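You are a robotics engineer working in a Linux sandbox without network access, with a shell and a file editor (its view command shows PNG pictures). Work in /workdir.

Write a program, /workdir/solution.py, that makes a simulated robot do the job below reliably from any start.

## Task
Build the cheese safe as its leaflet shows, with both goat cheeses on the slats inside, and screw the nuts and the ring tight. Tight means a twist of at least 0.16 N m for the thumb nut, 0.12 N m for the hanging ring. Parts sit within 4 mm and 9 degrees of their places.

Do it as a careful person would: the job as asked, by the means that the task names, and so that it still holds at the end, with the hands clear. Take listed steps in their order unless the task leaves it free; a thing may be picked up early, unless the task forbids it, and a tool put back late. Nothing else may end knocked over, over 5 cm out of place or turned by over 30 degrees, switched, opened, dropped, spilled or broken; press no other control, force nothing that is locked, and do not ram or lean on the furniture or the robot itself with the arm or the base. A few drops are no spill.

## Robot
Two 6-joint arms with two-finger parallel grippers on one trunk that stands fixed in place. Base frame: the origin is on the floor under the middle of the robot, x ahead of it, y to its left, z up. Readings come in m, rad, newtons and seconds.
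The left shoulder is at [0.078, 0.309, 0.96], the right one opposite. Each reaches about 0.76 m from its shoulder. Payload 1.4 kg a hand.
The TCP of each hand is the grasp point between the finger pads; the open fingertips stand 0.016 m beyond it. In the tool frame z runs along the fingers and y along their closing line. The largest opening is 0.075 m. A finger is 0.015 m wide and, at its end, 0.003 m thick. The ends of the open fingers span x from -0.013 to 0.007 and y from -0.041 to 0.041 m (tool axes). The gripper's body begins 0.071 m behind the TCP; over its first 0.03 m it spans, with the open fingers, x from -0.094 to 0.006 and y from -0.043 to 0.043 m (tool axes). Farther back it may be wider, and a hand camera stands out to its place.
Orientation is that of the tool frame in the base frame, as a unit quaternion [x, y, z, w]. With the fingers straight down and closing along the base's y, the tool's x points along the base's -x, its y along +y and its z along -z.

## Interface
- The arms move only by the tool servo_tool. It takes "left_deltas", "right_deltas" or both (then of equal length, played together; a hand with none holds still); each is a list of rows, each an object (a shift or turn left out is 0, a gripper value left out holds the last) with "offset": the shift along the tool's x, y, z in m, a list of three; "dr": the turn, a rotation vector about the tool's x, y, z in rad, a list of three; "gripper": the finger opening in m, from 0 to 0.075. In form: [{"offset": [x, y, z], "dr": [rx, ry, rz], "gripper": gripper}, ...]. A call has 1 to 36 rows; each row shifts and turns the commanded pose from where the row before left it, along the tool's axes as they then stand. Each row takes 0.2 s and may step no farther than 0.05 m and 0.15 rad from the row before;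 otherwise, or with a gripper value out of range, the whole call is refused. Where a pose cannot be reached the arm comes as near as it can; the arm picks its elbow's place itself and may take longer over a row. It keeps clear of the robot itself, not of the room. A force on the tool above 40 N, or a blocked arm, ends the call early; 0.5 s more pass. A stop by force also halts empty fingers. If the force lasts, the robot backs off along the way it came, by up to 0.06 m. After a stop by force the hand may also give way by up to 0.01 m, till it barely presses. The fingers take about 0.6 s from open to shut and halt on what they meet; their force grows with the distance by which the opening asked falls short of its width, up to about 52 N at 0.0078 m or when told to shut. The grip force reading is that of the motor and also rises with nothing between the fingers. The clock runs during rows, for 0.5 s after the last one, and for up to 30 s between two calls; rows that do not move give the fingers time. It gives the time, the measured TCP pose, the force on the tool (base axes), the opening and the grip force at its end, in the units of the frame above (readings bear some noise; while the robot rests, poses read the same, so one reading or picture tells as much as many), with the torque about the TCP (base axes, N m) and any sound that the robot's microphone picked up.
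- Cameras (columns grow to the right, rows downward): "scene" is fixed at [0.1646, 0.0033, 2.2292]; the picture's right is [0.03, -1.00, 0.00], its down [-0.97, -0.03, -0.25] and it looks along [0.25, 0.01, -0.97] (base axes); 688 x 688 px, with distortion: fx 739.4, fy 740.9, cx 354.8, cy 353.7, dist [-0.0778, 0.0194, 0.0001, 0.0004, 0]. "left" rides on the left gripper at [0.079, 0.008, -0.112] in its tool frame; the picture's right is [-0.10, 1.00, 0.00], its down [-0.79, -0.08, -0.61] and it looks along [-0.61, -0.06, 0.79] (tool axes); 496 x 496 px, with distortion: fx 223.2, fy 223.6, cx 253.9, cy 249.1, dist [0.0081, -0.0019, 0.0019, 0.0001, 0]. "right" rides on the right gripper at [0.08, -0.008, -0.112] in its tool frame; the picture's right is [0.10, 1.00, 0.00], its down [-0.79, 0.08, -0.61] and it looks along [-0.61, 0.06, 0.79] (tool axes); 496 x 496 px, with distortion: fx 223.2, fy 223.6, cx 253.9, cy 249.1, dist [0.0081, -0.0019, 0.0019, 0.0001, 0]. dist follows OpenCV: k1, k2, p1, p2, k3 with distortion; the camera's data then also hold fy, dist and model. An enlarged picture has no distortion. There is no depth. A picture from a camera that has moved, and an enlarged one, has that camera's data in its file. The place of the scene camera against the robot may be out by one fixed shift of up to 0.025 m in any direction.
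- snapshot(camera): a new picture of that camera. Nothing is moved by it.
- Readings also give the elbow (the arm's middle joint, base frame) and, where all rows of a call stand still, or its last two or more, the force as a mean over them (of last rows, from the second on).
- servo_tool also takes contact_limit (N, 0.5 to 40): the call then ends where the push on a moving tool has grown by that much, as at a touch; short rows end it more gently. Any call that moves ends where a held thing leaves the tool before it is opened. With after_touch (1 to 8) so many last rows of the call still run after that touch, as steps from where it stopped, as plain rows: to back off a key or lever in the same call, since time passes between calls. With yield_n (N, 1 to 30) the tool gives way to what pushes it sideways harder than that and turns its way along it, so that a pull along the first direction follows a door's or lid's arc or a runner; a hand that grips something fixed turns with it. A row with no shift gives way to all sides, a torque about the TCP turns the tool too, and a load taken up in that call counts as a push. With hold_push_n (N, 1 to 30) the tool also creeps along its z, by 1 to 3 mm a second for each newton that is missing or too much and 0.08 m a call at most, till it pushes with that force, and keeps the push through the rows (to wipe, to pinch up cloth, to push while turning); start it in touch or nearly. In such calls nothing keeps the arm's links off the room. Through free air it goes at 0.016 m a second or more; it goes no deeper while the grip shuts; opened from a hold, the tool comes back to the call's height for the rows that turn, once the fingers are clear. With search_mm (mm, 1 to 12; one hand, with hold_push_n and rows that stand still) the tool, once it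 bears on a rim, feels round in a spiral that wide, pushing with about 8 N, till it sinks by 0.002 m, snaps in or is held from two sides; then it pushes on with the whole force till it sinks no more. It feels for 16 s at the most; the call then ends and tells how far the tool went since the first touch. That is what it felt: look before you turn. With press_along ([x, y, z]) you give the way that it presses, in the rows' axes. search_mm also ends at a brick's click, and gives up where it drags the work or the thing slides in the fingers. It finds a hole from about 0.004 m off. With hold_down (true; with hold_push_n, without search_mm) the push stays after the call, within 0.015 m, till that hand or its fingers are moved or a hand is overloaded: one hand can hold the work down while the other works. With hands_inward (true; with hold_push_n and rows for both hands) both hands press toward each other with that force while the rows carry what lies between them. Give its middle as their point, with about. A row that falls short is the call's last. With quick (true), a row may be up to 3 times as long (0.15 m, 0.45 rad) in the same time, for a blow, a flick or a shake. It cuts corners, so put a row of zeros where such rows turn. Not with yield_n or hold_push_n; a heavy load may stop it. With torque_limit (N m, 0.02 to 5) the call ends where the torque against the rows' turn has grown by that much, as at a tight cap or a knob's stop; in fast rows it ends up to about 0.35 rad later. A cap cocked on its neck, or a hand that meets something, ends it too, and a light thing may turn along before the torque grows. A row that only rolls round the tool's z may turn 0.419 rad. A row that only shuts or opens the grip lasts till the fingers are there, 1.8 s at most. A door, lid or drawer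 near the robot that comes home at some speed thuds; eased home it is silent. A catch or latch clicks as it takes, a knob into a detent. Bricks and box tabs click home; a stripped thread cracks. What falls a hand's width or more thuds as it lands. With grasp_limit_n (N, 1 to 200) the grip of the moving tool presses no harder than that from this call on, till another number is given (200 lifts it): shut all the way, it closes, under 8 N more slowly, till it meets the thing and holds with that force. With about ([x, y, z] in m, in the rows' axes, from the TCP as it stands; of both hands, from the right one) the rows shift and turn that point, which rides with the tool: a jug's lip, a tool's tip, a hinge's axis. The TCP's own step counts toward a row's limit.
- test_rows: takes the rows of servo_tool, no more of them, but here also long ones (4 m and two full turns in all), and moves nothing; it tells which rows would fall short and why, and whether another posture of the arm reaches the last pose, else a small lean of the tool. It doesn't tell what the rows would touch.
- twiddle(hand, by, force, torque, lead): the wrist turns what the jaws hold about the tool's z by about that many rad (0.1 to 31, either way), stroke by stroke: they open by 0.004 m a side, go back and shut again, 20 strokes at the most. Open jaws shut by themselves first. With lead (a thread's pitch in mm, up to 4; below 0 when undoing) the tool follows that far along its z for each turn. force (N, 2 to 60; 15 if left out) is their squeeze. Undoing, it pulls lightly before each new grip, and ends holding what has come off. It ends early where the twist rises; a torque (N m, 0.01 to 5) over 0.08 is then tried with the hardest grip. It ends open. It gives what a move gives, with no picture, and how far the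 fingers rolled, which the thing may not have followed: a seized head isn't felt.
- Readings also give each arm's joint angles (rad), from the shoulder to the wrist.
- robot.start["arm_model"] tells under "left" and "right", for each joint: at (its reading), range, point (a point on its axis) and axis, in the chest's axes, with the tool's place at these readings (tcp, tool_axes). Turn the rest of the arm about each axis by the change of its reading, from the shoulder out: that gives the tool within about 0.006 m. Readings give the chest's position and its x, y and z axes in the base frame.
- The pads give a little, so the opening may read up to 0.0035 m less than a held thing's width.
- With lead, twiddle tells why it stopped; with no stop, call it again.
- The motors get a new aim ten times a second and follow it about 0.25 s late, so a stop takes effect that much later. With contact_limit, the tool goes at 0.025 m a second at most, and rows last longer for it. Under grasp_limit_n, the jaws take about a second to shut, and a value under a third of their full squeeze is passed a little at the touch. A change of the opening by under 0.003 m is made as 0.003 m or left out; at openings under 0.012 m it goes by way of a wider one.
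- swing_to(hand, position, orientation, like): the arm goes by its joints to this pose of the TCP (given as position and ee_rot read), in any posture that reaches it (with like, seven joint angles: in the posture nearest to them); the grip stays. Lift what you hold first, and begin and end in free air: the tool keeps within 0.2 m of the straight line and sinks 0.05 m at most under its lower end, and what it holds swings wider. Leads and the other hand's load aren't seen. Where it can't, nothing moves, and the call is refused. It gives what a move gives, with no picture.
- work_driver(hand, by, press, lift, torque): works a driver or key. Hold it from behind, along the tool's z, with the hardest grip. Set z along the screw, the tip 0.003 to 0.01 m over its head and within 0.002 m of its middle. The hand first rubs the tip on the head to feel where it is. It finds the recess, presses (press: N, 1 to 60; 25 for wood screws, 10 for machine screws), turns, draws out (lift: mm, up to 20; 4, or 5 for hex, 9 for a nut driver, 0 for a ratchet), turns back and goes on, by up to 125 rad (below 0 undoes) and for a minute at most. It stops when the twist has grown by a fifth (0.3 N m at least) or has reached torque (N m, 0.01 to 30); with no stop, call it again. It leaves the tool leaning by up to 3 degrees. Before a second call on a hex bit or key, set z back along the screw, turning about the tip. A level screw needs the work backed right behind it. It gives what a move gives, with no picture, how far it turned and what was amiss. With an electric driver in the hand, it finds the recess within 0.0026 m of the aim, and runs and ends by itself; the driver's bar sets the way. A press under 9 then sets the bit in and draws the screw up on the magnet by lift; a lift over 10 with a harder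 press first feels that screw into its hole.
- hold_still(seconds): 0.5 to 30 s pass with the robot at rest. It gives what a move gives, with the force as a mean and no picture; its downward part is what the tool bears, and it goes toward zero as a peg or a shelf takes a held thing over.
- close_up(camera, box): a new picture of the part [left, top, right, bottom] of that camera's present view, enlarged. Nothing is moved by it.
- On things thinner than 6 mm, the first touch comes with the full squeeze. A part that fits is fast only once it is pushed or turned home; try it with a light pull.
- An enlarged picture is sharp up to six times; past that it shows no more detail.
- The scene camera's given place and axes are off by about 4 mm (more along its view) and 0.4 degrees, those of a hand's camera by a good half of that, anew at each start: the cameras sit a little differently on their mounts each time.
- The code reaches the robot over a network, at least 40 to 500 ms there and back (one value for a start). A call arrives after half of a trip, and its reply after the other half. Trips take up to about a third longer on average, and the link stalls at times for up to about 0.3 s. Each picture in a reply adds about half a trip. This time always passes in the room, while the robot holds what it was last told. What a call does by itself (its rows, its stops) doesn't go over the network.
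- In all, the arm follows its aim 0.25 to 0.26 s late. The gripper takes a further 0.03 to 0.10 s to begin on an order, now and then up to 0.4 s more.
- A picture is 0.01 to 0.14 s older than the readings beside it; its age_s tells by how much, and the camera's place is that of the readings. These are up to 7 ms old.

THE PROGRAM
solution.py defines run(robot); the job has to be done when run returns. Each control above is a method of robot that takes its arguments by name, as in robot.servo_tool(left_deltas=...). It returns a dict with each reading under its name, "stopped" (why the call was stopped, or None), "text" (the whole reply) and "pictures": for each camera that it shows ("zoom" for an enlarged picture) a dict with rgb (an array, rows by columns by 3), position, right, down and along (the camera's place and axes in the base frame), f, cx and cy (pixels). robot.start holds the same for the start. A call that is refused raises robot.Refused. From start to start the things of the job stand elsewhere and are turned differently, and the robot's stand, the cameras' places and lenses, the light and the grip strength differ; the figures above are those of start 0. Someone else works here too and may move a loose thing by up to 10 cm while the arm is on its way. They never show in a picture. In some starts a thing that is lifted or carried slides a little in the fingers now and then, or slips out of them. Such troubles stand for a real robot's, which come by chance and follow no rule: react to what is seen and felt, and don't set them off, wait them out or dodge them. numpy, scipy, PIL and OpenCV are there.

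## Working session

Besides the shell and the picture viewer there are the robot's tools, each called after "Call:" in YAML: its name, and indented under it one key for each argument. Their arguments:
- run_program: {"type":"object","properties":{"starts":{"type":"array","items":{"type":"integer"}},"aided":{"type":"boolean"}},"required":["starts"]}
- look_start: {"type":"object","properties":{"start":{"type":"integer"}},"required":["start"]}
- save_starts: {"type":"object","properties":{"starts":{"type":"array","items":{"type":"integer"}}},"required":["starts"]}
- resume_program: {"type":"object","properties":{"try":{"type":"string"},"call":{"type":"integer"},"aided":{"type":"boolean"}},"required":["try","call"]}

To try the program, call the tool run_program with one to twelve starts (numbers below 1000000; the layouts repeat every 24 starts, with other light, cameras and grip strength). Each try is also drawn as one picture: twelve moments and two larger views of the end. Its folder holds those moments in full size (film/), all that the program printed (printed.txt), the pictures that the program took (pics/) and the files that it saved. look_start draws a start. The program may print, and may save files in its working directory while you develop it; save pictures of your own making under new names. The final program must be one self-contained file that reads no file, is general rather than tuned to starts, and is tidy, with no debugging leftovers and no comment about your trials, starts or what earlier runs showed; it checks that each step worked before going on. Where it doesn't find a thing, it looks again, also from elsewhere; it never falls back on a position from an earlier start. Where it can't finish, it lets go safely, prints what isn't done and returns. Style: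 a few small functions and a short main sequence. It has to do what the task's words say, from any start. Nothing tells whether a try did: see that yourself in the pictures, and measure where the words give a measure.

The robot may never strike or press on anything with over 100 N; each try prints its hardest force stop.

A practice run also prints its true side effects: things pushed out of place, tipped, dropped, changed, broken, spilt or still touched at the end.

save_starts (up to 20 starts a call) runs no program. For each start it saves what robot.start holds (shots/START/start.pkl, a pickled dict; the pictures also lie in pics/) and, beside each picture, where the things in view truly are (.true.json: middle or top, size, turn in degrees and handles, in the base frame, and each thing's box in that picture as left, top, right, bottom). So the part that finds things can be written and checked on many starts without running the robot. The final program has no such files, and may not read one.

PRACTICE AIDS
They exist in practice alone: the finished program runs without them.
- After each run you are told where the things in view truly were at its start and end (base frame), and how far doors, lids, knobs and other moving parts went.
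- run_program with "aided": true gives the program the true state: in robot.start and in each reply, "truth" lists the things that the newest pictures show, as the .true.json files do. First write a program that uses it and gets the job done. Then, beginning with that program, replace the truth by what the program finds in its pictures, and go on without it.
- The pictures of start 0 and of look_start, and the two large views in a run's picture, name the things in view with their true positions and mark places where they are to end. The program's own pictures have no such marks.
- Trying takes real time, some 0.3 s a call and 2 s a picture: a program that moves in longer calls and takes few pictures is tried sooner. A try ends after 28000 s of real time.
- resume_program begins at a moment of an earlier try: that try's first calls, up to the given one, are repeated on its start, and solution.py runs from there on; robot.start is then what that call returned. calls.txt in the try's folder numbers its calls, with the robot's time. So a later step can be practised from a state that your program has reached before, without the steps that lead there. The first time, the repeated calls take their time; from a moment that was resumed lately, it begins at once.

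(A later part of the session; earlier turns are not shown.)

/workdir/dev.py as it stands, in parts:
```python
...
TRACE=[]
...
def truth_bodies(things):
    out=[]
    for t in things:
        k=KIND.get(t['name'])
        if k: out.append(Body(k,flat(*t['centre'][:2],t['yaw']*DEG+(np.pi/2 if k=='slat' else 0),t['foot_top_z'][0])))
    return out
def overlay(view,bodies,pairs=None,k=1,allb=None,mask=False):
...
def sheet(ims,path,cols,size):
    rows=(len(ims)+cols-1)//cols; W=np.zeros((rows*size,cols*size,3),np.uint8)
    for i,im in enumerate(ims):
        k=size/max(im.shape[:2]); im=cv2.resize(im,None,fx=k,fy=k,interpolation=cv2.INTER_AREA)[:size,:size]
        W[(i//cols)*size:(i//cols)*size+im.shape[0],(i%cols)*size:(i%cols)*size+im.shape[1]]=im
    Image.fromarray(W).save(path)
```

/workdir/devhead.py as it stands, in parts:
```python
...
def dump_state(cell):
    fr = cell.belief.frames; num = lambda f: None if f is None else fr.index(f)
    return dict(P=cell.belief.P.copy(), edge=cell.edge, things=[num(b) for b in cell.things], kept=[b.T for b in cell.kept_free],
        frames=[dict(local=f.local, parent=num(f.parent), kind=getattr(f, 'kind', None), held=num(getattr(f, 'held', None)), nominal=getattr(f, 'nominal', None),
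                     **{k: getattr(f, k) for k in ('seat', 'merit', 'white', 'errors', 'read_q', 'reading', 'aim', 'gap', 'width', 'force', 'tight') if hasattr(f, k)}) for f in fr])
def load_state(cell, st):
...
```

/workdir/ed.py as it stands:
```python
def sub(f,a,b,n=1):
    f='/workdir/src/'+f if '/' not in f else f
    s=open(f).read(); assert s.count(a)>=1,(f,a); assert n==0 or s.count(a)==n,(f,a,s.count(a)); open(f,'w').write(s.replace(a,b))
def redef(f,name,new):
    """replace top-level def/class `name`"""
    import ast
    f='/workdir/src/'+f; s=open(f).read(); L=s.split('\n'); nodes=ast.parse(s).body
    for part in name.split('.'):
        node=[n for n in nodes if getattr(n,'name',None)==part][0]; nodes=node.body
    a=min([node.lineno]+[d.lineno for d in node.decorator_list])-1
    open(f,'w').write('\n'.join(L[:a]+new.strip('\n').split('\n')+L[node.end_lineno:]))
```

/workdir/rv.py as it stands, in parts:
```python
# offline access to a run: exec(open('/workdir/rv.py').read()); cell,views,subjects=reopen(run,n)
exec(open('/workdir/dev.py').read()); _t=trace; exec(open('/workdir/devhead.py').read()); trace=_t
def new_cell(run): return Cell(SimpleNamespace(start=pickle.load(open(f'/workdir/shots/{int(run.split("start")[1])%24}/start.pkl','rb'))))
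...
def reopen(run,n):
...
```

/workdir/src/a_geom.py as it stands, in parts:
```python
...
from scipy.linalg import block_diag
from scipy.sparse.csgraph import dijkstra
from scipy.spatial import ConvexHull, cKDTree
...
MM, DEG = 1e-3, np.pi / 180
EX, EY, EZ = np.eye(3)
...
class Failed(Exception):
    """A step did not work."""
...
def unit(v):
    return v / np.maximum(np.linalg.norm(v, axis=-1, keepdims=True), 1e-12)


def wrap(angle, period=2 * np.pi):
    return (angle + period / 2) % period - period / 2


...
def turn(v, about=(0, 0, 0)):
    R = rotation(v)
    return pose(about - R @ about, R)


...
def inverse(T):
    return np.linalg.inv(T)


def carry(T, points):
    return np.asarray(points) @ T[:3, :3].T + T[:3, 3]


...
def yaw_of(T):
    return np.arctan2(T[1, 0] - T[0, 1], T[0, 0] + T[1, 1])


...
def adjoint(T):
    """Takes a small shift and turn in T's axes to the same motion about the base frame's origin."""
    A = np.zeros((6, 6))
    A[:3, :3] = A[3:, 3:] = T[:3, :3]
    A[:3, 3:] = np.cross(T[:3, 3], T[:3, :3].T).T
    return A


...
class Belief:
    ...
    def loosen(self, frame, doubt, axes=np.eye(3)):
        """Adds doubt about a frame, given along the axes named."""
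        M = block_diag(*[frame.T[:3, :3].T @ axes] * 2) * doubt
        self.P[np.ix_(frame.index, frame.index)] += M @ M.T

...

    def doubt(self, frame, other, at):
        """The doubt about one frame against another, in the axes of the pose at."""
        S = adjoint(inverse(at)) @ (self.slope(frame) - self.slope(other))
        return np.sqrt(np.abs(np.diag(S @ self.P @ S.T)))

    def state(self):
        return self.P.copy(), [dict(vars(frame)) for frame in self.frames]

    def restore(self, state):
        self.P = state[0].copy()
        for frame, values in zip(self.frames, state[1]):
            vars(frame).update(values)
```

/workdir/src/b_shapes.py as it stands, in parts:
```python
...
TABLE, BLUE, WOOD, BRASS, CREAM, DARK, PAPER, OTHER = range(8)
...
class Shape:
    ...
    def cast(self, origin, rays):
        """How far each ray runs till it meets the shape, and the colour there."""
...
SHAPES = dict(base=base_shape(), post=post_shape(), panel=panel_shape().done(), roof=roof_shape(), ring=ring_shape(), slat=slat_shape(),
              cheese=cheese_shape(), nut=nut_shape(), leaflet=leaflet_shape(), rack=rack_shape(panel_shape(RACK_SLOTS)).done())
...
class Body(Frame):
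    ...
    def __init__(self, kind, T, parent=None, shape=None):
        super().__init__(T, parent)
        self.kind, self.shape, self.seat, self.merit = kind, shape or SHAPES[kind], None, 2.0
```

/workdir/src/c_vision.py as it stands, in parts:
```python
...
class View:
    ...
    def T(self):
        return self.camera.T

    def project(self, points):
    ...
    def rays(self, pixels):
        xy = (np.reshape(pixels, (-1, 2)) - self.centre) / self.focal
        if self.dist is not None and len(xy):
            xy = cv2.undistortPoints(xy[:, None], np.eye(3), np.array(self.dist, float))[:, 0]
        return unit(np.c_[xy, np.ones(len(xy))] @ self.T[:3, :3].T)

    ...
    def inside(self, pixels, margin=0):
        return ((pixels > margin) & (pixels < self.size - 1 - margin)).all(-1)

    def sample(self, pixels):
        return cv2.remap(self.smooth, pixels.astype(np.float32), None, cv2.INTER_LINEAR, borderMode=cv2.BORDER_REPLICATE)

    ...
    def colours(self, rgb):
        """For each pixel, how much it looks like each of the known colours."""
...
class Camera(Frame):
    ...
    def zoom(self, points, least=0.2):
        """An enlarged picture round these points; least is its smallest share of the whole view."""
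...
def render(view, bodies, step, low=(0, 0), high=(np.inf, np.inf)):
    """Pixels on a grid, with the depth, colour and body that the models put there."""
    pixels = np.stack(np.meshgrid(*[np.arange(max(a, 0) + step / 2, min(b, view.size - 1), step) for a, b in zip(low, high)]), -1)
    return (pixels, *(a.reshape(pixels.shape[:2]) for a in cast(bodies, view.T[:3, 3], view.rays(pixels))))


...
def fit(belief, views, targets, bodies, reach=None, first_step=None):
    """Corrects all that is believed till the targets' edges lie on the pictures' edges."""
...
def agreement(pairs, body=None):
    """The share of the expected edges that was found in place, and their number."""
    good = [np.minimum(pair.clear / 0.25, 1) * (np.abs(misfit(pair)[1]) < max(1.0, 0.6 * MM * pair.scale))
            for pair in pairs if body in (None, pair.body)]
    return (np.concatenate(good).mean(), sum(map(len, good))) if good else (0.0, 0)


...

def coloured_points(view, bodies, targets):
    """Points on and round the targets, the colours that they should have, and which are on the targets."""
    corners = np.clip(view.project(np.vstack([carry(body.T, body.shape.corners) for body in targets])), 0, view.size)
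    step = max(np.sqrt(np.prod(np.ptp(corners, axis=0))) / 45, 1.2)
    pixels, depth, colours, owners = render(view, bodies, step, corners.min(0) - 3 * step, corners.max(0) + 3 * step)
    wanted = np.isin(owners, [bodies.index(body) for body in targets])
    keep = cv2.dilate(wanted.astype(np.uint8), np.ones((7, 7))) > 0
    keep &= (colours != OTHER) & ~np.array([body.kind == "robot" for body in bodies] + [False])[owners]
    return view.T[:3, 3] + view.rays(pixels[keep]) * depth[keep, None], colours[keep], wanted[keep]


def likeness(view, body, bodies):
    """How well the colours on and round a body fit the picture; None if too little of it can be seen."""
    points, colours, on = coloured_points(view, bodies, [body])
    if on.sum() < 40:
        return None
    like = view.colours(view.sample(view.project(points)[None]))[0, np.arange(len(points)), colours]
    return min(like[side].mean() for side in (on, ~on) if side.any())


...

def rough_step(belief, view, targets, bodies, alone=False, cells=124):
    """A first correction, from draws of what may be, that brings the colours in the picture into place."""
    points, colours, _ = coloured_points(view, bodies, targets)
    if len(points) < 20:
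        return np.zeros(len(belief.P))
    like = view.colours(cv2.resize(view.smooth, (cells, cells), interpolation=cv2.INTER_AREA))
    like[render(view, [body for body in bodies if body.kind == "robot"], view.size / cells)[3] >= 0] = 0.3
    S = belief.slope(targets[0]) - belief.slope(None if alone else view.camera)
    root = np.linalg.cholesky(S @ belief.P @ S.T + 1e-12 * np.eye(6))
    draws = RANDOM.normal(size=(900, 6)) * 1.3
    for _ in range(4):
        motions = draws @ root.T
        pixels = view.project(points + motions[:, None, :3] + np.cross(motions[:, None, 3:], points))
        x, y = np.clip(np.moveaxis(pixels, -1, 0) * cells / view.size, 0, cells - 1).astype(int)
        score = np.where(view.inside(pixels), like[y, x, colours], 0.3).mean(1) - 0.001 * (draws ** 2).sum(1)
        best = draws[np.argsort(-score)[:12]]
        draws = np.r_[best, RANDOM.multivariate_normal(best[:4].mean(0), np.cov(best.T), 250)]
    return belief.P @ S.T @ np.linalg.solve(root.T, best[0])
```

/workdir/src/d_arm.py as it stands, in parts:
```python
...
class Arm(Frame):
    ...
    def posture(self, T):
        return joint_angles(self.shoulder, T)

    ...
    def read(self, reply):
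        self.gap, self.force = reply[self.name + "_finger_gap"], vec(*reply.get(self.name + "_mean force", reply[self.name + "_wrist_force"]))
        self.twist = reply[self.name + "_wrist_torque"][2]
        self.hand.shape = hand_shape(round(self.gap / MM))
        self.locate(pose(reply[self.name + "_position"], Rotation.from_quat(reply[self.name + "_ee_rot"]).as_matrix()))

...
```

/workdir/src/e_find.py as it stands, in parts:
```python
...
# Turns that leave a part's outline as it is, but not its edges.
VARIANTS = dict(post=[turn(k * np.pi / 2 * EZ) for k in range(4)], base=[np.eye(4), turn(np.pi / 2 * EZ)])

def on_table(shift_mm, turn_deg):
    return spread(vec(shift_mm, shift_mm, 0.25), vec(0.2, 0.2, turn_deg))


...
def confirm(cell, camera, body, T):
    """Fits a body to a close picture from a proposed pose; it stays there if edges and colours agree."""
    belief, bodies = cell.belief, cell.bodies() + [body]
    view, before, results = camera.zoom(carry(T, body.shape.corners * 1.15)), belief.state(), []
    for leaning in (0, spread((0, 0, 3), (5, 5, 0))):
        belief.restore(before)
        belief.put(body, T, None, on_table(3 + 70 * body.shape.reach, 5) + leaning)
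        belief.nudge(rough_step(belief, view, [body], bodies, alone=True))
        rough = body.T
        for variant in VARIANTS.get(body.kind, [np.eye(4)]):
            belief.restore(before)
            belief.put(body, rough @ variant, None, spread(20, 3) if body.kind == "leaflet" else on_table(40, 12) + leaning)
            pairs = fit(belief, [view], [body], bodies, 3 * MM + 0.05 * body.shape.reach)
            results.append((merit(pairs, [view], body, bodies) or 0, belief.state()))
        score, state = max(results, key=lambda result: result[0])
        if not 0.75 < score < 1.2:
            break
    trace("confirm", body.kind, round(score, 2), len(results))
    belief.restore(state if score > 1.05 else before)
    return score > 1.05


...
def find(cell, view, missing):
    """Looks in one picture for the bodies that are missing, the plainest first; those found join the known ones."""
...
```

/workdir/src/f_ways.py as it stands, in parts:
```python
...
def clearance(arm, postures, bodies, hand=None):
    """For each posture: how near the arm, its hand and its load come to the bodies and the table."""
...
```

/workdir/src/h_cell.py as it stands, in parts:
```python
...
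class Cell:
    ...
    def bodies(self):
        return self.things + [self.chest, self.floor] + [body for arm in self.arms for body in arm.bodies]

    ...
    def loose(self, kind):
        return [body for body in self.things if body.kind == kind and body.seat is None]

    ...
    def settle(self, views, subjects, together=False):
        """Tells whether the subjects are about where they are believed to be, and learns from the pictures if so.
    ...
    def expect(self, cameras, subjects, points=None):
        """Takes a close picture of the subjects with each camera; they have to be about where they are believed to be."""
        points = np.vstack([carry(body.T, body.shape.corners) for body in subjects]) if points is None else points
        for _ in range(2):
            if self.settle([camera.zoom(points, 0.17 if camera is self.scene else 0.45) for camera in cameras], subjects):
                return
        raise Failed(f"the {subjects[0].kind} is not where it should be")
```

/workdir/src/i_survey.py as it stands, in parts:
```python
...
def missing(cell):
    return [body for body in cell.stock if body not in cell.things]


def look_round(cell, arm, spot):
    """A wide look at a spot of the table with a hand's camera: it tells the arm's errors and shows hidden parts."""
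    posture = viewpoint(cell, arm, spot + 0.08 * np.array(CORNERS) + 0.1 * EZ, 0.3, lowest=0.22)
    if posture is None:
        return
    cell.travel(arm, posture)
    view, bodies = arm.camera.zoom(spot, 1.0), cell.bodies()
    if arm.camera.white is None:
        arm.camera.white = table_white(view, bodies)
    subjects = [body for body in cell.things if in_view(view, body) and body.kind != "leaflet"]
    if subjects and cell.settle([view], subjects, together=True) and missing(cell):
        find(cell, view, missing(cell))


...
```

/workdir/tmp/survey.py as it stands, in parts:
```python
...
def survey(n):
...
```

View /workdir/tmp/a.png

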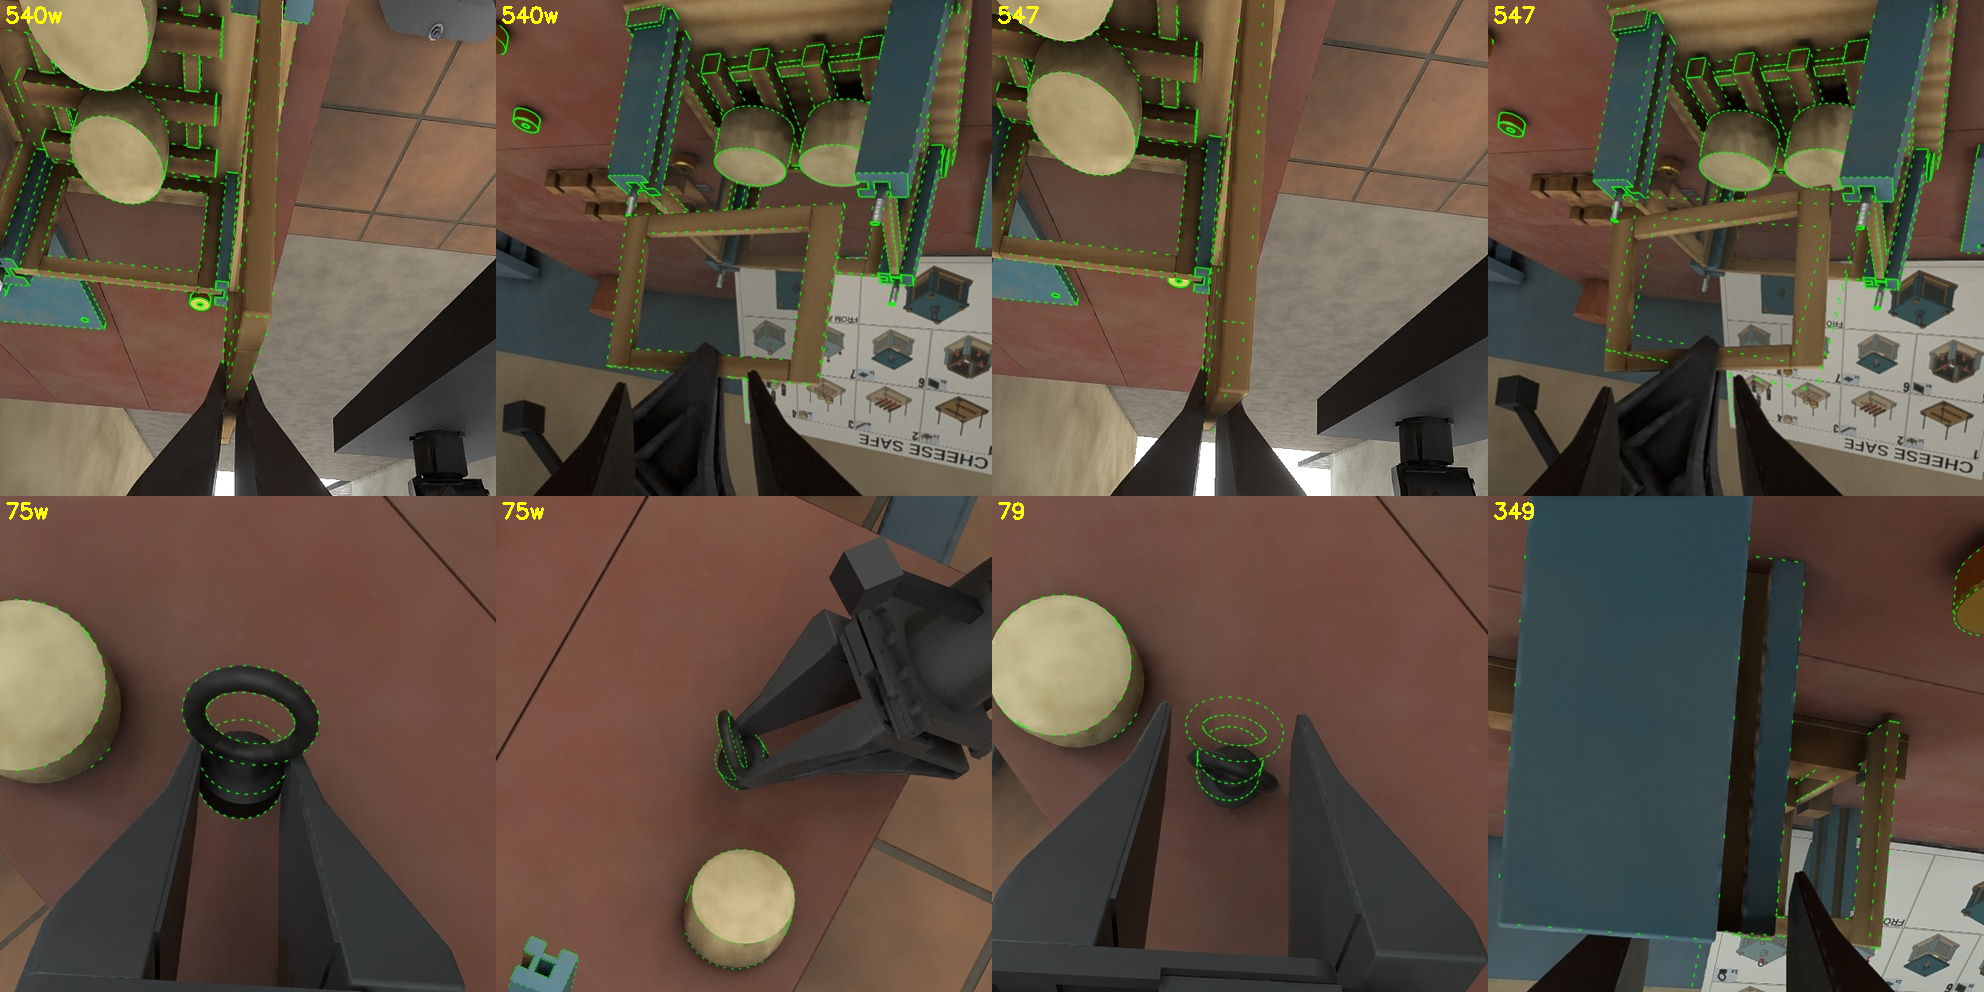

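```bash
cd /workdir; cat > tmp/f7.py <<'E'
exec(open('/workdir/rv.py').read())
np.set_printoptions(precision=2,suppress=True,linewidth=200)
for n in (537,540,544,547):
    cell,views,subs=reopen('014_start4',n); a=cell.arms[1]
    print(n,'read',a.read_q,'aim',a.posture(a.aim),'true',a.q,a.p,clearance(a,a.q[None],[cell.chest]),clearance(a,a.q[None],[b for b in cell.things if b is not a.held]),[np.round(l.p,3) for l in a.links])
st=pickle.load(open('shots/4/start.pkl','rb')); print([(j['at'],j['range']) for j in st['arm_model']['right']['joints']] if 'joints' in st['arm_model']['right'] else st['arm_model']['right'])
for n in (349,365,403):
  try:
    cell,views,subs=reopen('014_start13',n); print(n,[(np.round(b.p*1e3),round(yaw_of(b.T)/DEG)) for b in cell.things if b.kind=='post'])
  except Exception as e: print(e)
E
OMP_NUM_THREADS=1 python3 tmp/f7.py; grep "leg panel" runs/014_start{2,4,8}/log.txt;  awk '$1>=345 && $1<=372' runs/014_start13/log.txt | grep -E "look|leg"| cut -c1-130; grep -E "confirm post|find post" runs/014_start13/log.txt
```

```text
537 read [ 0.58  0.24  1.61  0.95 -0.45 -0.86] aim [ 0.58  0.25  1.6   0.95 -0.45 -0.86] true [ 0.59  0.24  1.59  0.99 -0.42 -0.9 ] [ 0.36 -0.06  0.97] [0.03] [0.] [array([ 0.08, -0.29,  0.96]), array([ 0.13, -0.25,  1.22]), array([ 0.34, -0.11,  1.21])]
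540 read [ 0.55  0.21  1.65  0.91 -0.5  -0.87] aim [ 0.55  0.22  1.64  0.91 -0.51 -0.87] true [ 0.57  0.22  1.63  0.96 -0.47 -0.92] [ 0.36 -0.06  0.97] [0.03] [0.] [array([ 0.08, -0.29,  0.96]), array([ 0.12, -0.26,  1.22]), array([ 0.34, -0.12,  1.21])]
544 read [ 0.53  0.19  1.73  0.8  -0.59 -0.87] aim [ 0.53  0.2   1.73  0.81 -0.57 -0.88] true [ 0.55  0.2   1.72  0.85 -0.56 -0.92] [ 0.36 -0.05  0.96] [0.03] [-0.] [array([ 0.08, -0.29,  0.96]), array([ 0.12, -0.26,  1.22]), array([ 0.34, -0.13,  1.19])]
547 read [ 0.53  0.18  1.75  0.78 -0.59 -0.87] aim [ 0.53  0.19  1.74  0.8  -0.57 -0.87] true [ 0.55  0.19  1.73  0.83 -0.56 -0.92] [ 0.36 -0.05  0.96] [0.03] [-0.] [array([ 0.08, -0.29,  0.96]), array([ 0.12, -0.26,  1.22]), array([ 0.33, -0.13,  1.19])]
{'at': [-0.69639, 0.06266, 0.0, 1.67848, 1.3926, 1.57813, -0.69342], 'range': [[-2.58309, 3.01942], [-1.53589, 2.05949], [0.0, 0.0], [0.03491, 3.05433], [-1.53589, 1.53589], [0.03491, 3.10669], [-2.05949, 2.05949]], 'point': [[0.06, -0.3, -0.0409], [0.0754, -0.3128, 0.0], [0.0754, -0.3128, 0.0], [0.088, -0.3234, 0.2635], [0.2811, -0.4848, 0.2811], [0.3118, -0.5105, 0.2074], [0.2815, -0.4856, 0.1718]], 'axis': [[0.0, 0.0, 1.0], [0.6415, 0.7671, 0.0], [0.0, 0.0, 0.0], [0.6415, 0.7671, 0.0], [0.6415, 0.7671, 0.0], [-0.7671, 0.6415, -0.0079], [0.0014, -0.0107, -0.9999]], 'slides': [False, False, False, False, False, False, False], 'tcp': [0.2377, -0.4869, 0.0408], 'tool_axes': [[-1.0, 0.003, -0.0014], [0.003, 0.9999, -0.0107], [0.0014, -0.0107, -0.9999]]}
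349 [(array([ 498., -324.,  740.]), -80), (array([ 431., -357.,  740.]), -85), (array([ 724., -182.,  739.]), 176), (array([ 532., -115.,  760.]), 92)]
365 [(array([366., 281., 743.]), -30), (array([ 431., -357.,  740.]), -85), (array([ 725., -182.,  739.]), 176), (array([ 532., -115.,  760.]), 92)]
[Errno 2] No such file or directory: '/workdir/runs/014_start13/dbg/step403.pkl'
runs/014_start2/log.txt:405 t812 r535 leg panel right 1 5.8 pitch 67 68
runs/014_start2/log.txt:441 t867 r578 leg panel right 1 3.3 pitch 45 45
runs/014_start2/log.txt:472 t929 r625 leg panel right 1 3.5 pitch 52 52
runs/014_start2/log.txt:505 t992 r672 leg panel right 1 3.3 pitch 45 45
runs/014_start4/log.txt:422 t731 r522 leg panel right 1 3.5 pitch 52 53
runs/014_start4/log.txt:457 t784 r568 leg panel right 1 3.2 pitch 30 30
runs/014_start4/log.txt:491 t835 r607 leg panel right 1 3.2 pitch 37 37
runs/014_start4/log.txt:525 t892 r652 leg panel right 1 3.2 pitch 30 30
runs/014_start8/log.txt:361 t595 r432 leg panel right 1 3.6 pitch 52 53
runs/014_start8/log.txt:388 t635 r468 leg panel right 1 3.2 pitch 30 30
runs/014_start8/log.txt:420 t687 r515 leg panel right 1 3.2 pitch 37 37
runs/014_start8/log.txt:455 t742 r566 leg panel right 1 3.2 pitch 37 38
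345 t666 r438 look r post 1.76 base 1.54
345 t666 r438 leg post right 2 7 pitch 52 52
347 t670 r440 look r post 1.52
347 t670 r441 look r post 1.53
349 t674 r442 look r post 1.47
351 t676 r443 look r post 1.48
357 t694 r455 look r+s post 1.57
357 t694 r456 look r+s post 1.51
361 t701 r459 look r post 1.48
361 t701 r459 leg post left 1 3.5 pitch 53 52
365 t718 r464 look l post 1.52
367 t720 r465 look l post 1.53
8 t9 r16 confirm post 1.66 4
8 t9 r16 find post 0.68
9 t9 r17 confirm post 1.77 4
9 t9 r17 find post 0.66
10 t9 r19 confirm post 1.75 4
10 t9 r19 find post 0.62
11 t9 r21 confirm post 1.76 4
11 t9 r21 find post 0.51
```

```bash
cd /workdir; cat > tmp/e.py <<'E'
from ed import *
sub('a_geom.py','''    def doubt(self, frame, other, at):''','''    def relabel(self, frame, twist):
        """Turns a frame's axes; the thing itself stays as it is."""
        F = np.eye(len(self.P))
        F[np.ix_(frame.index, frame.index)] = adjoint(inverse(twist))
        frame.local, self.P = frame.local @ twist, F @ self.P @ F.T

    def doubt(self, frame, other, at):''')
sub('b_shapes.py','''        self.kind, self.shape, self.seat, self.merit = kind, shape or SHAPES[kind], None, 2.0''','''        self.kind, self.shape, self.seat = kind, shape or SHAPES[kind], None
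        self.merit, self.grooves = 2.0, np.zeros(4)''')
sub('c_vision.py','''def rough_step(''','''def read_grooves(belief, view, post, bodies):
    """Gathers on which faces a post is grooved, by where it isn't blue. Tells whether its model had to be turned."""
    spots = [(13, z) for z in range(12, 90, 15)] + [(10, -0.1), (10, 100.1)] * 2
    probes = np.array([[(x, y, z) for y in (0, -8.5, 8.5)] for x, z in spots]) * MM
    points = np.array([carry(post.T @ turn(k * np.pi / 2 * EZ), probes) for k in range(4)]).reshape(-1, 3)
    origin, pixels = view.T[:3, 3], view.project(points)
    seen = view.inside(pixels, 3) & (cast(bodies, origin, unit(points - origin))[0] > np.linalg.norm(points - origin, axis=1) - MM)
    blue = view.colours(view.sample(pixels[None]))[0, :, BLUE].reshape(4, -1, 3)
    flanks, pixels = blue[..., 1:].min(-1), pixels.reshape(4, -1, 3, 2)
    weight = seen.reshape(4, -1, 3).all(-1) * np.clip(np.linalg.norm(pixels[:, :, 1] - pixels[:, :, 2], axis=-1) / 15 - 0.6, 0, 1)
    post.grooves = 0.9 * post.grooves + (weight * (flanks > 0.35) * np.clip(0.7 * flanks - blue[..., 0], -0.25, 0.25)).sum(1)
    first = (post.grooves + np.roll(post.grooves, -1) + (0.05, 0, 0, 0)).argmax()
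    post.grooves = np.roll(post.grooves, -first)
    belief.relabel(post, turn(first * np.pi / 2 * EZ))
    return first != 0


def rough_step(''')
sub('e_find.py','''VARIANTS = dict(post=[turn(k * np.pi / 2 * EZ) for k in range(4)], base=[np.eye(4), turn(np.pi / 2 * EZ)])''',
'''VARIANTS = dict(base=[np.eye(4), turn(np.pi / 2 * EZ)])''')
sub('e_find.py','''            pairs = fit(belief, [view], [body], bodies, 3 * MM + 0.05 * body.shape.reach)
''','''            pairs, body.grooves = fit(belief, [view], [body], bodies, 3 * MM + 0.05 * body.shape.reach), np.zeros(4)
            if body.kind == "post" and read_grooves(belief, view, body, bodies):
                belief.loosen(body, on_table(5, 10) + leaning / 2)
                pairs = fit(belief, [view], [body], bodies, 3 * MM)
''')
sub('h_cell.py','''            if self.settle([camera.zoom(points, 0.17 if camera is self.scene else 0.45) for camera in cameras], subjects):
                return
''','''            views = [camera.zoom(points, 0.17 if camera is self.scene else 0.45) for camera in cameras]
            if self.settle(views, subjects):
                if subjects[0].kind == "post" and any([read_grooves(self.belief, view, subjects[0], self.bodies()) for view in views]):
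                    raise Failed("the post's grooves face another way")
                return
''')
sub('i_survey.py','''    if subjects and cell.settle([view], subjects, together=True) and missing(cell):
        find(cell, view, missing(cell))''','''    if subjects and cell.settle([view], subjects, together=True):
        for post in cell.loose("post"):
            read_grooves(cell.belief, view, post, bodies)
        find(cell, view, missing(cell))''')
sub('/workdir/devhead.py',"('seat', 'merit',","('seat', 'merit', 'grooves',")
E
python3 tmp/e.py; cat > tmp/f8.py <<'E'
exec(open('/workdir/rv.py').read())
np.set_printoptions(precision=2,suppress=True,linewidth=200)
for run,n in (('014_start13',347),('014_start13',357),('014_start13',361),('014_start13',365),('014_start13',373),('014_start13',374),('014_start13',375),('013_start4',297),('013_start4',281),('013_start13',257),('013_start13',356)):
    if not os.path.exists(f'runs/{run}/dbg/pre{n}.pkl'): continue
    cell,views,subs=reopen(run,n); cell.settle(views,subs)
    for v in views:
        subs[0].grooves=np.zeros(4); s=cell.belief.state(); r=read_grooves(cell.belief,v,subs[0],cell.bodies()); print(run,n,v.camera.name,r,subs[0].grooves); cell.belief.restore(s)
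E
export OMP_NUM_THREADS=1; python3 tmp/f8.py; cat tmp/survey.py | head -40
```

```text
014_start13 347 right True [ 0.75  0.19 -0.5  -0.26]
014_start13 357 right True [0.   1.33 0.   0.  ]
014_start13 357 scene False [0. 0. 0. 0.]
014_start13 361 right True [ 1.94  0.1  -0.5  -0.17]
014_start13 365 left True [ 1.95  0.17 -0.5  -0.12]
014_start13 373 left True [0.  1.5 0.  0. ]
014_start13 373 right False [1. 0. 0. 0.]
013_start4 297 right False [-0.15  1.8  -0.19 -0.3 ]
013_start4 297 left False [1.5  0.36 0.   0.  ]
013_start4 281 right False [ 0.5  2.  -0.5 -0.5]
013_start13 257 right False [-0.    1.84 -0.31 -0.5 ]
013_start13 257 left False [ 1.25 -0.02  0.    0.  ]
013_start13 356 right False [ 2.    0.23 -0.5  -0.26]
exec(open('/workdir/dev.py').read())
class Replay:
    """scene close-ups made from the stored tiles"""
    def __init__(s,n):
        s.dir=glob.glob(f'runs/0{"09" if n<12 else "10"}_start{n}')[0]; s.log=pickle.load(open(s.dir+'/log.pkl','rb'))
        s.start=pickle.load(open(f'shots/{n}/start.pkl','rb')); s.n=0
        s.raw=loadpic(s.dir+'/pics/003_scene.png'); s.tiles=[loadpic(f'{s.dir}/pics/{k:03d}_zoom.png') for k in range(4,10)]
    def close_up(s,camera,box):
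        s.n+=1; cam=s.cam; raw=View(s.raw,cam); K=np.array([[box[0],box[1]],[box[2],box[3]]],float)
        d=raw.rays(K)@raw.T[:3,:3]; xy=d[:,:2]/d[:,2:]; f=688/np.ptp(xy,axis=0).max(); c=344-xy.mean(0)*f
        p=dict(s.raw,f=f,fy=f,cx=c[0],cy=c[1],dist=None); v=View(p,cam)
        px=np.stack(np.meshgrid(np.arange(688.),np.arange(688.)),-1); P=v.T[:3,3]+v.rays(px)
        out=cv2.remap(s.raw['rgb'],raw.project(P).reshape(688,688,2).astype(np.float32),None,cv2.INTER_CUBIC)
        for t in s.tiles:
            tv=View(t,cam); u=tv.project(P).reshape(688,688,2); m=tv.inside(u,2)
            if not m.any(): continue
            src=cv2.GaussianBlur(t['rgb'],(0,0),0.35*t['f']/f) if t['f']>f*1.2 else t['rgb']
            out[m]=cv2.remap(src,u.astype(np.float32),None,cv2.INTER_CUBIC)[m]
        p['rgb']=out; return dict(pictures=dict(zoom=p))
def survey(n):
    rb=Replay(n); cell=SimpleNamespace(belief=Belief(),things=[]); B=cell.belief
    cell.arms=[Arm(rb,h,B) for h in('left','right')]; cell.scene=rb.cam=B.add(Camera(rb,'scene'),spread(15,0.35))
    for a in cell.arms: a.read(rb.log[2][2])
    chest=Body('robot',np.eye(4),shape=CHEST)
    floor=Body('room',flat(0,0),shape=FLOOR)
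    cell.bodies=lambda: cell.things+[chest,floor]+[b for a in cell.arms for b in a.links+[a.hand]]
    parts=[B.add(Body(k,np.eye(4)),spread(1,1)) for k,c in dict(leaflet=1,roof=1,base=1,rack=1,post=4,cheese=2,slat=4,nut=4,ring=1).items() for _ in range(c)]
    v=cell.scene.zoom([(x,y,TABLE_Z) for x in(0.2,0.95) for y in(-0.68,0.6)]); cell.scene.white=table_white(v,cell.bodies())
    cell.edge=table_edge(v,cell.bodies()); floor.local=flat(cell.edge,0); TRACE.clear(); t0=time.time(); find(cell,v,parts)
    return rb,cell,parts,v,time.time()-t0
if __name__=='__main__':
  ims=[]
  for n in map(int,sys.argv[1:]):
    rb,cell,parts,v,dt=survey(n)
    print(n,'%.0fs'%dt,rb.n,'edge %.3f'%(table_edge(v,cell.bodies())-parts[2].p[0]),'dz %.0f'%((cell.scene.p-cell.scene.nominal[:3,3])[2]*1e3),'missing',[b.kind for b in parts if b not in cell.things],' '.join(f'{k[:2]}{int(a*100)}/{int(b*100)}' for _,k,a,b in TRACE))
    ims.append(overlay(v,cell.things,None,1,cell.bodies(),True))
  sheet(ims[:4],'tmp/a.png',2,688)
```

```bash
cd /workdir; cat > tmp/t9.py <<'E'
exec(open('tmp/survey.py').read().split("if __name__")[0])
for n in map(int,sys.argv[1:]):
    rb,cell,parts,v,dt=survey(n)
    tb=[t for t in truth_bodies(json.load(open(f'shots/{n}/pics/000_scene.true.json'))['things']) if t.kind=='post']
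    ps=[b for b in cell.things if b.kind=='post']; out=[]
    for t in tb:
        b=min(ps,key=lambda b:np.linalg.norm(b.p-t.p)); out.append('%d(%.2f)'%(round(wrap(yaw_of(b.T)-yaw_of(t.T))/DEG),b.grooves[:2].sum()-max(b.grooves[1:3].sum(),b.grooves[[0,3]].sum())))
    print(n,'%.0fs'%dt,'missing',[b.kind for b in parts if b not in cell.things],*out,' '.join(f'{a[1][:2]}{int(a[2]*100)}' for a in TRACE if a[0]=='confirm' and a[2]<1.25),flush=True)
E
export OMP_NUM_THREADS=1 OPENBLAS_NUM_THREADS=1; (python3 tmp/t9.py $(seq 0 11) > tmp/o1.txt 2>&1 &) ; python3 tmp/t9.py $(seq 12 23) > tmp/o2.txt 2>&1; sleep 5; cat tmp/o1.txt tmp/o2.txt
```

```text
0 18s missing [] 0(2.12) 0(2.50) 0(2.25) 0(2.50) nu122
1 27s missing ['post', 'post', 'post', 'nut', 'nut'] 0(2.50) -89(2.50) 50(2.50) 167(2.50) ch83 po33 po34 po35
2 18s missing [] 0(1.43) -1(1.00) -1(2.50) 1(2.42) nu122
3 22s missing ['nut', 'nut'] -1(1.00) 1(2.50) 1(2.43) 0(2.50) nu104 nu118 nu110 nu103 nu91
4 22s missing [] 0(2.50) -1(2.50) 0(2.50) 0(2.50) nu109 nu117 nu112
5 20s missing [] 0(2.45) 1(2.34) 1(2.25) 0(2.49) nu122 nu122 nu117
6 22s missing ['nut', 'nut'] 0(1.00) 1(1.46) 0(2.46) 0(2.36) nu75 nu95 nu73 nu104 nu96
7 20s missing ['nut', 'nut'] 0(1.00) 0(1.00) 0(2.50) 0(2.32) nu107 nu98 nu117 nu98
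8 19s missing [] 1(2.50) 0(2.50) 0(1.88) 0(2.49) 
9 20s missing ['nut', 'nut'] 0(2.40) 0(2.50) 0(2.42) 0(2.50) nu108 nu96 nu111 nu98 nu69 nu36
10 22s missing [] 0(2.50) 0(2.50) 1(2.50) 0(2.50) sl122 sl117 nu121 nu110 nu111
11 20s missing [] 0(2.50) -1(2.50) 0(2.50) 0(2.50) sl122 nu120
12 25s missing [] -1(1.18) 0(2.50) 0(1.80) 0(2.50) nu121 nu114 nu111
13 21s missing ['nut'] 0(2.50) -1(1.12) -1(2.50) -1(1.99) nu105 nu105 nu0
14 22s missing ['nut', 'nut'] 0(1.00) 1(1.00) 1(2.50) 0(2.39) po105 ch112 nu114 nu95 nu71 nu91 nu78
15 22s missing ['nut'] 0(2.50) 1(1.23) 0(2.49) 0(2.50) nu112 po78 po122 nu104 nu111
16 28s missing ['post', 'post', 'nut'] 0(1.25) 35(1.25) 50(0.50) 166(1.25) le121 po98 po107 po87 po86 po88 po87 nu0 nu65
17 22s missing [] -1(1.00) 0(1.75) -1(1.00) -1(2.18) nu113 nu115 nu112 nu108
18 22s missing [] -1(2.50) 0(1.92) 0(2.50) 0(0.84) ch113 nu115 nu123 nu124
19 23s missing ['nut'] 0(2.50) 0(2.50) 0(2.44) -1(2.50) sl117 sl122 nu115 nu123 nu107 nu89 nu87 nu0
20 21s missing ['nut', 'nut'] 0(1.00) 0(1.00) 1(2.50) 0(1.41) nu109 nu100 nu83 nu97 nu91 nu114
21 23s missing ['nut', 'nut', 'nut'] 0(1.46) 0(1.00) 1(2.50) -1(1.00) nu97 nu124 nu102 nu102 nu102 nu102 nu98
22 18s missing [] 0(2.50) 0(2.50) 0(2.50) 0(1.00) nu120
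23 20s missing ['ring'] -1(2.50) -1(1.00) 0(1.00) 0(1.00) nu112 nu95 nu113 ri100 ri103 ri103
```

```bash
cd /workdir; cat > tmp/e.py <<'E'
from ed import *
redef('c_vision.py','coloured_points','''
def coloured_points(view, bodies, targets):
    """Points on and round the targets, but not at their very outline: their expected colours, and which are on the targets."""
    corners = np.clip(view.project(np.vstack([carry(body.T, body.shape.corners) for body in targets])), 0, view.size)
    step = max(np.sqrt(np.prod(np.ptp(corners, axis=0))) / 45, 2)
    pixels, depth, colours, owners = render(view, bodies, step, corners.min(0) - 5 * step, corners.max(0) + 5 * step)
    wanted = np.isin(owners, [bodies.index(body) for body in targets])
    if not wanted.any():
        return np.zeros((0, 3)), np.zeros(0, int), np.zeros(0, bool)
    off_outline = step * (distance_transform_edt(wanted) + distance_transform_edt(~wanted) - 0.5)
    keep = (off_outline > 2.5) & (wanted | (off_outline < 5 * step))
    keep &= (colours != OTHER) & ~np.array([body.kind == "robot" for body in bodies] + [False])[owners]
    return view.T[:3, 3] + view.rays(pixels[keep]) * depth[keep, None], colours[keep], wanted[keep]
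''')
sub('a_geom.py','from scipy.sparse','from scipy.ndimage import distance_transform_edt\nfrom scipy.sparse')
sub('c_vision.py','if on.sum() < 40:','if on.sum() < 25:')
E
python3 tmp/e.py; export OMP_NUM_THREADS=1 OPENBLAS_NUM_THREADS=1; (python3 tmp/t9.py 1 3 6 7 9 13 > tmp/o1.txt 2>&1 &) ; python3 tmp/t9.py 14 15 16 19 20 21 23 > tmp/o2.txt 2>&1; cat tmp/o1.txt tmp/o2.txt
```

```text
1 26s missing ['post', 'post', 'post', 'nut', 'nut'] 0(2.50) -89(2.50) 50(2.50) 167(2.50) ch92 po37 po39 po36
3 17s missing [] -1(1.00) 1(2.50) 0(2.39) 0(2.49) nu111
6 17s missing [] 0(1.00) 1(1.75) 0(2.50) 0(2.35) 
7 17s missing [] 0(1.00) 0(1.00) 0(2.50) 0(2.25) nu122
9 19s missing [] 1(2.43) 0(2.50) 0(2.43) 0(2.50) nu118 nu109
13 20s missing [] 0(2.50) -1(1.10) -1(2.50) -1(1.99) 
14 19s missing [] 0(1.00) 0(1.00) 1(2.50) 17(0.50) po110 ch124 nu123
15 22s missing ['ring'] 0(2.50) 1(1.24) 0(2.50) 0(2.50) po86 nu107 nu109 ri90 ri98 ri38
16 25s missing ['post', 'post', 'post', 'nut'] 0(1.25) 35(1.25) 23(1.25) 166(1.25) ra120 le122 po92 po93 sl115 po93 po94 po91 nu66 nu52 nu45
19 19s missing [] 0(2.50) 0(2.50) 0(2.45) 0(2.50) sl118
20 16s missing [] 0(1.00) 0(1.00) 1(2.50) 0(1.40) 
21 18s missing [] 0(1.51) 0(1.00) 1(2.50) -1(1.00) nu120
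23 17s missing [] -1(2.50) -1(1.00) 0(1.00) 0(1.00) 
```

```bash
cd /workdir; cat > tmp/t10.py <<'E'
exec(open('tmp/survey.py').read().split("if __name__")[0])
ims=[]; _c=confirm
def confirm(cell,camera,body,T):
    global merit
    _m=merit; best=[]
    def merit(pairs,views,b,bodies):
        s=_m(pairs,views,b,bodies); best.append((s or 0,agreement(pairs,b),overlay(views[0],[b],allb=bodies))); return s
    r=_c(cell,camera,body,T); merit=_m
    s,a,im=max(best,key=lambda x:x[0])
    if s<1.12 and len(ims)<8 and body.kind in sys.argv[1]:
        cv2.putText(im,'%d %s %.2f a%.2f'%(n,body.kind,s,a[0]),(5,40),0,1.3,(255,255,0),3); ims.append(im)
    return r
for n in map(int,sys.argv[2:]): survey(n)
sheet(ims,'tmp/a.png',4,450)
E
OMP_NUM_THREADS=1 python3 tmp/t10.py post,ring 14 15 16
```

```text
(no output)
```

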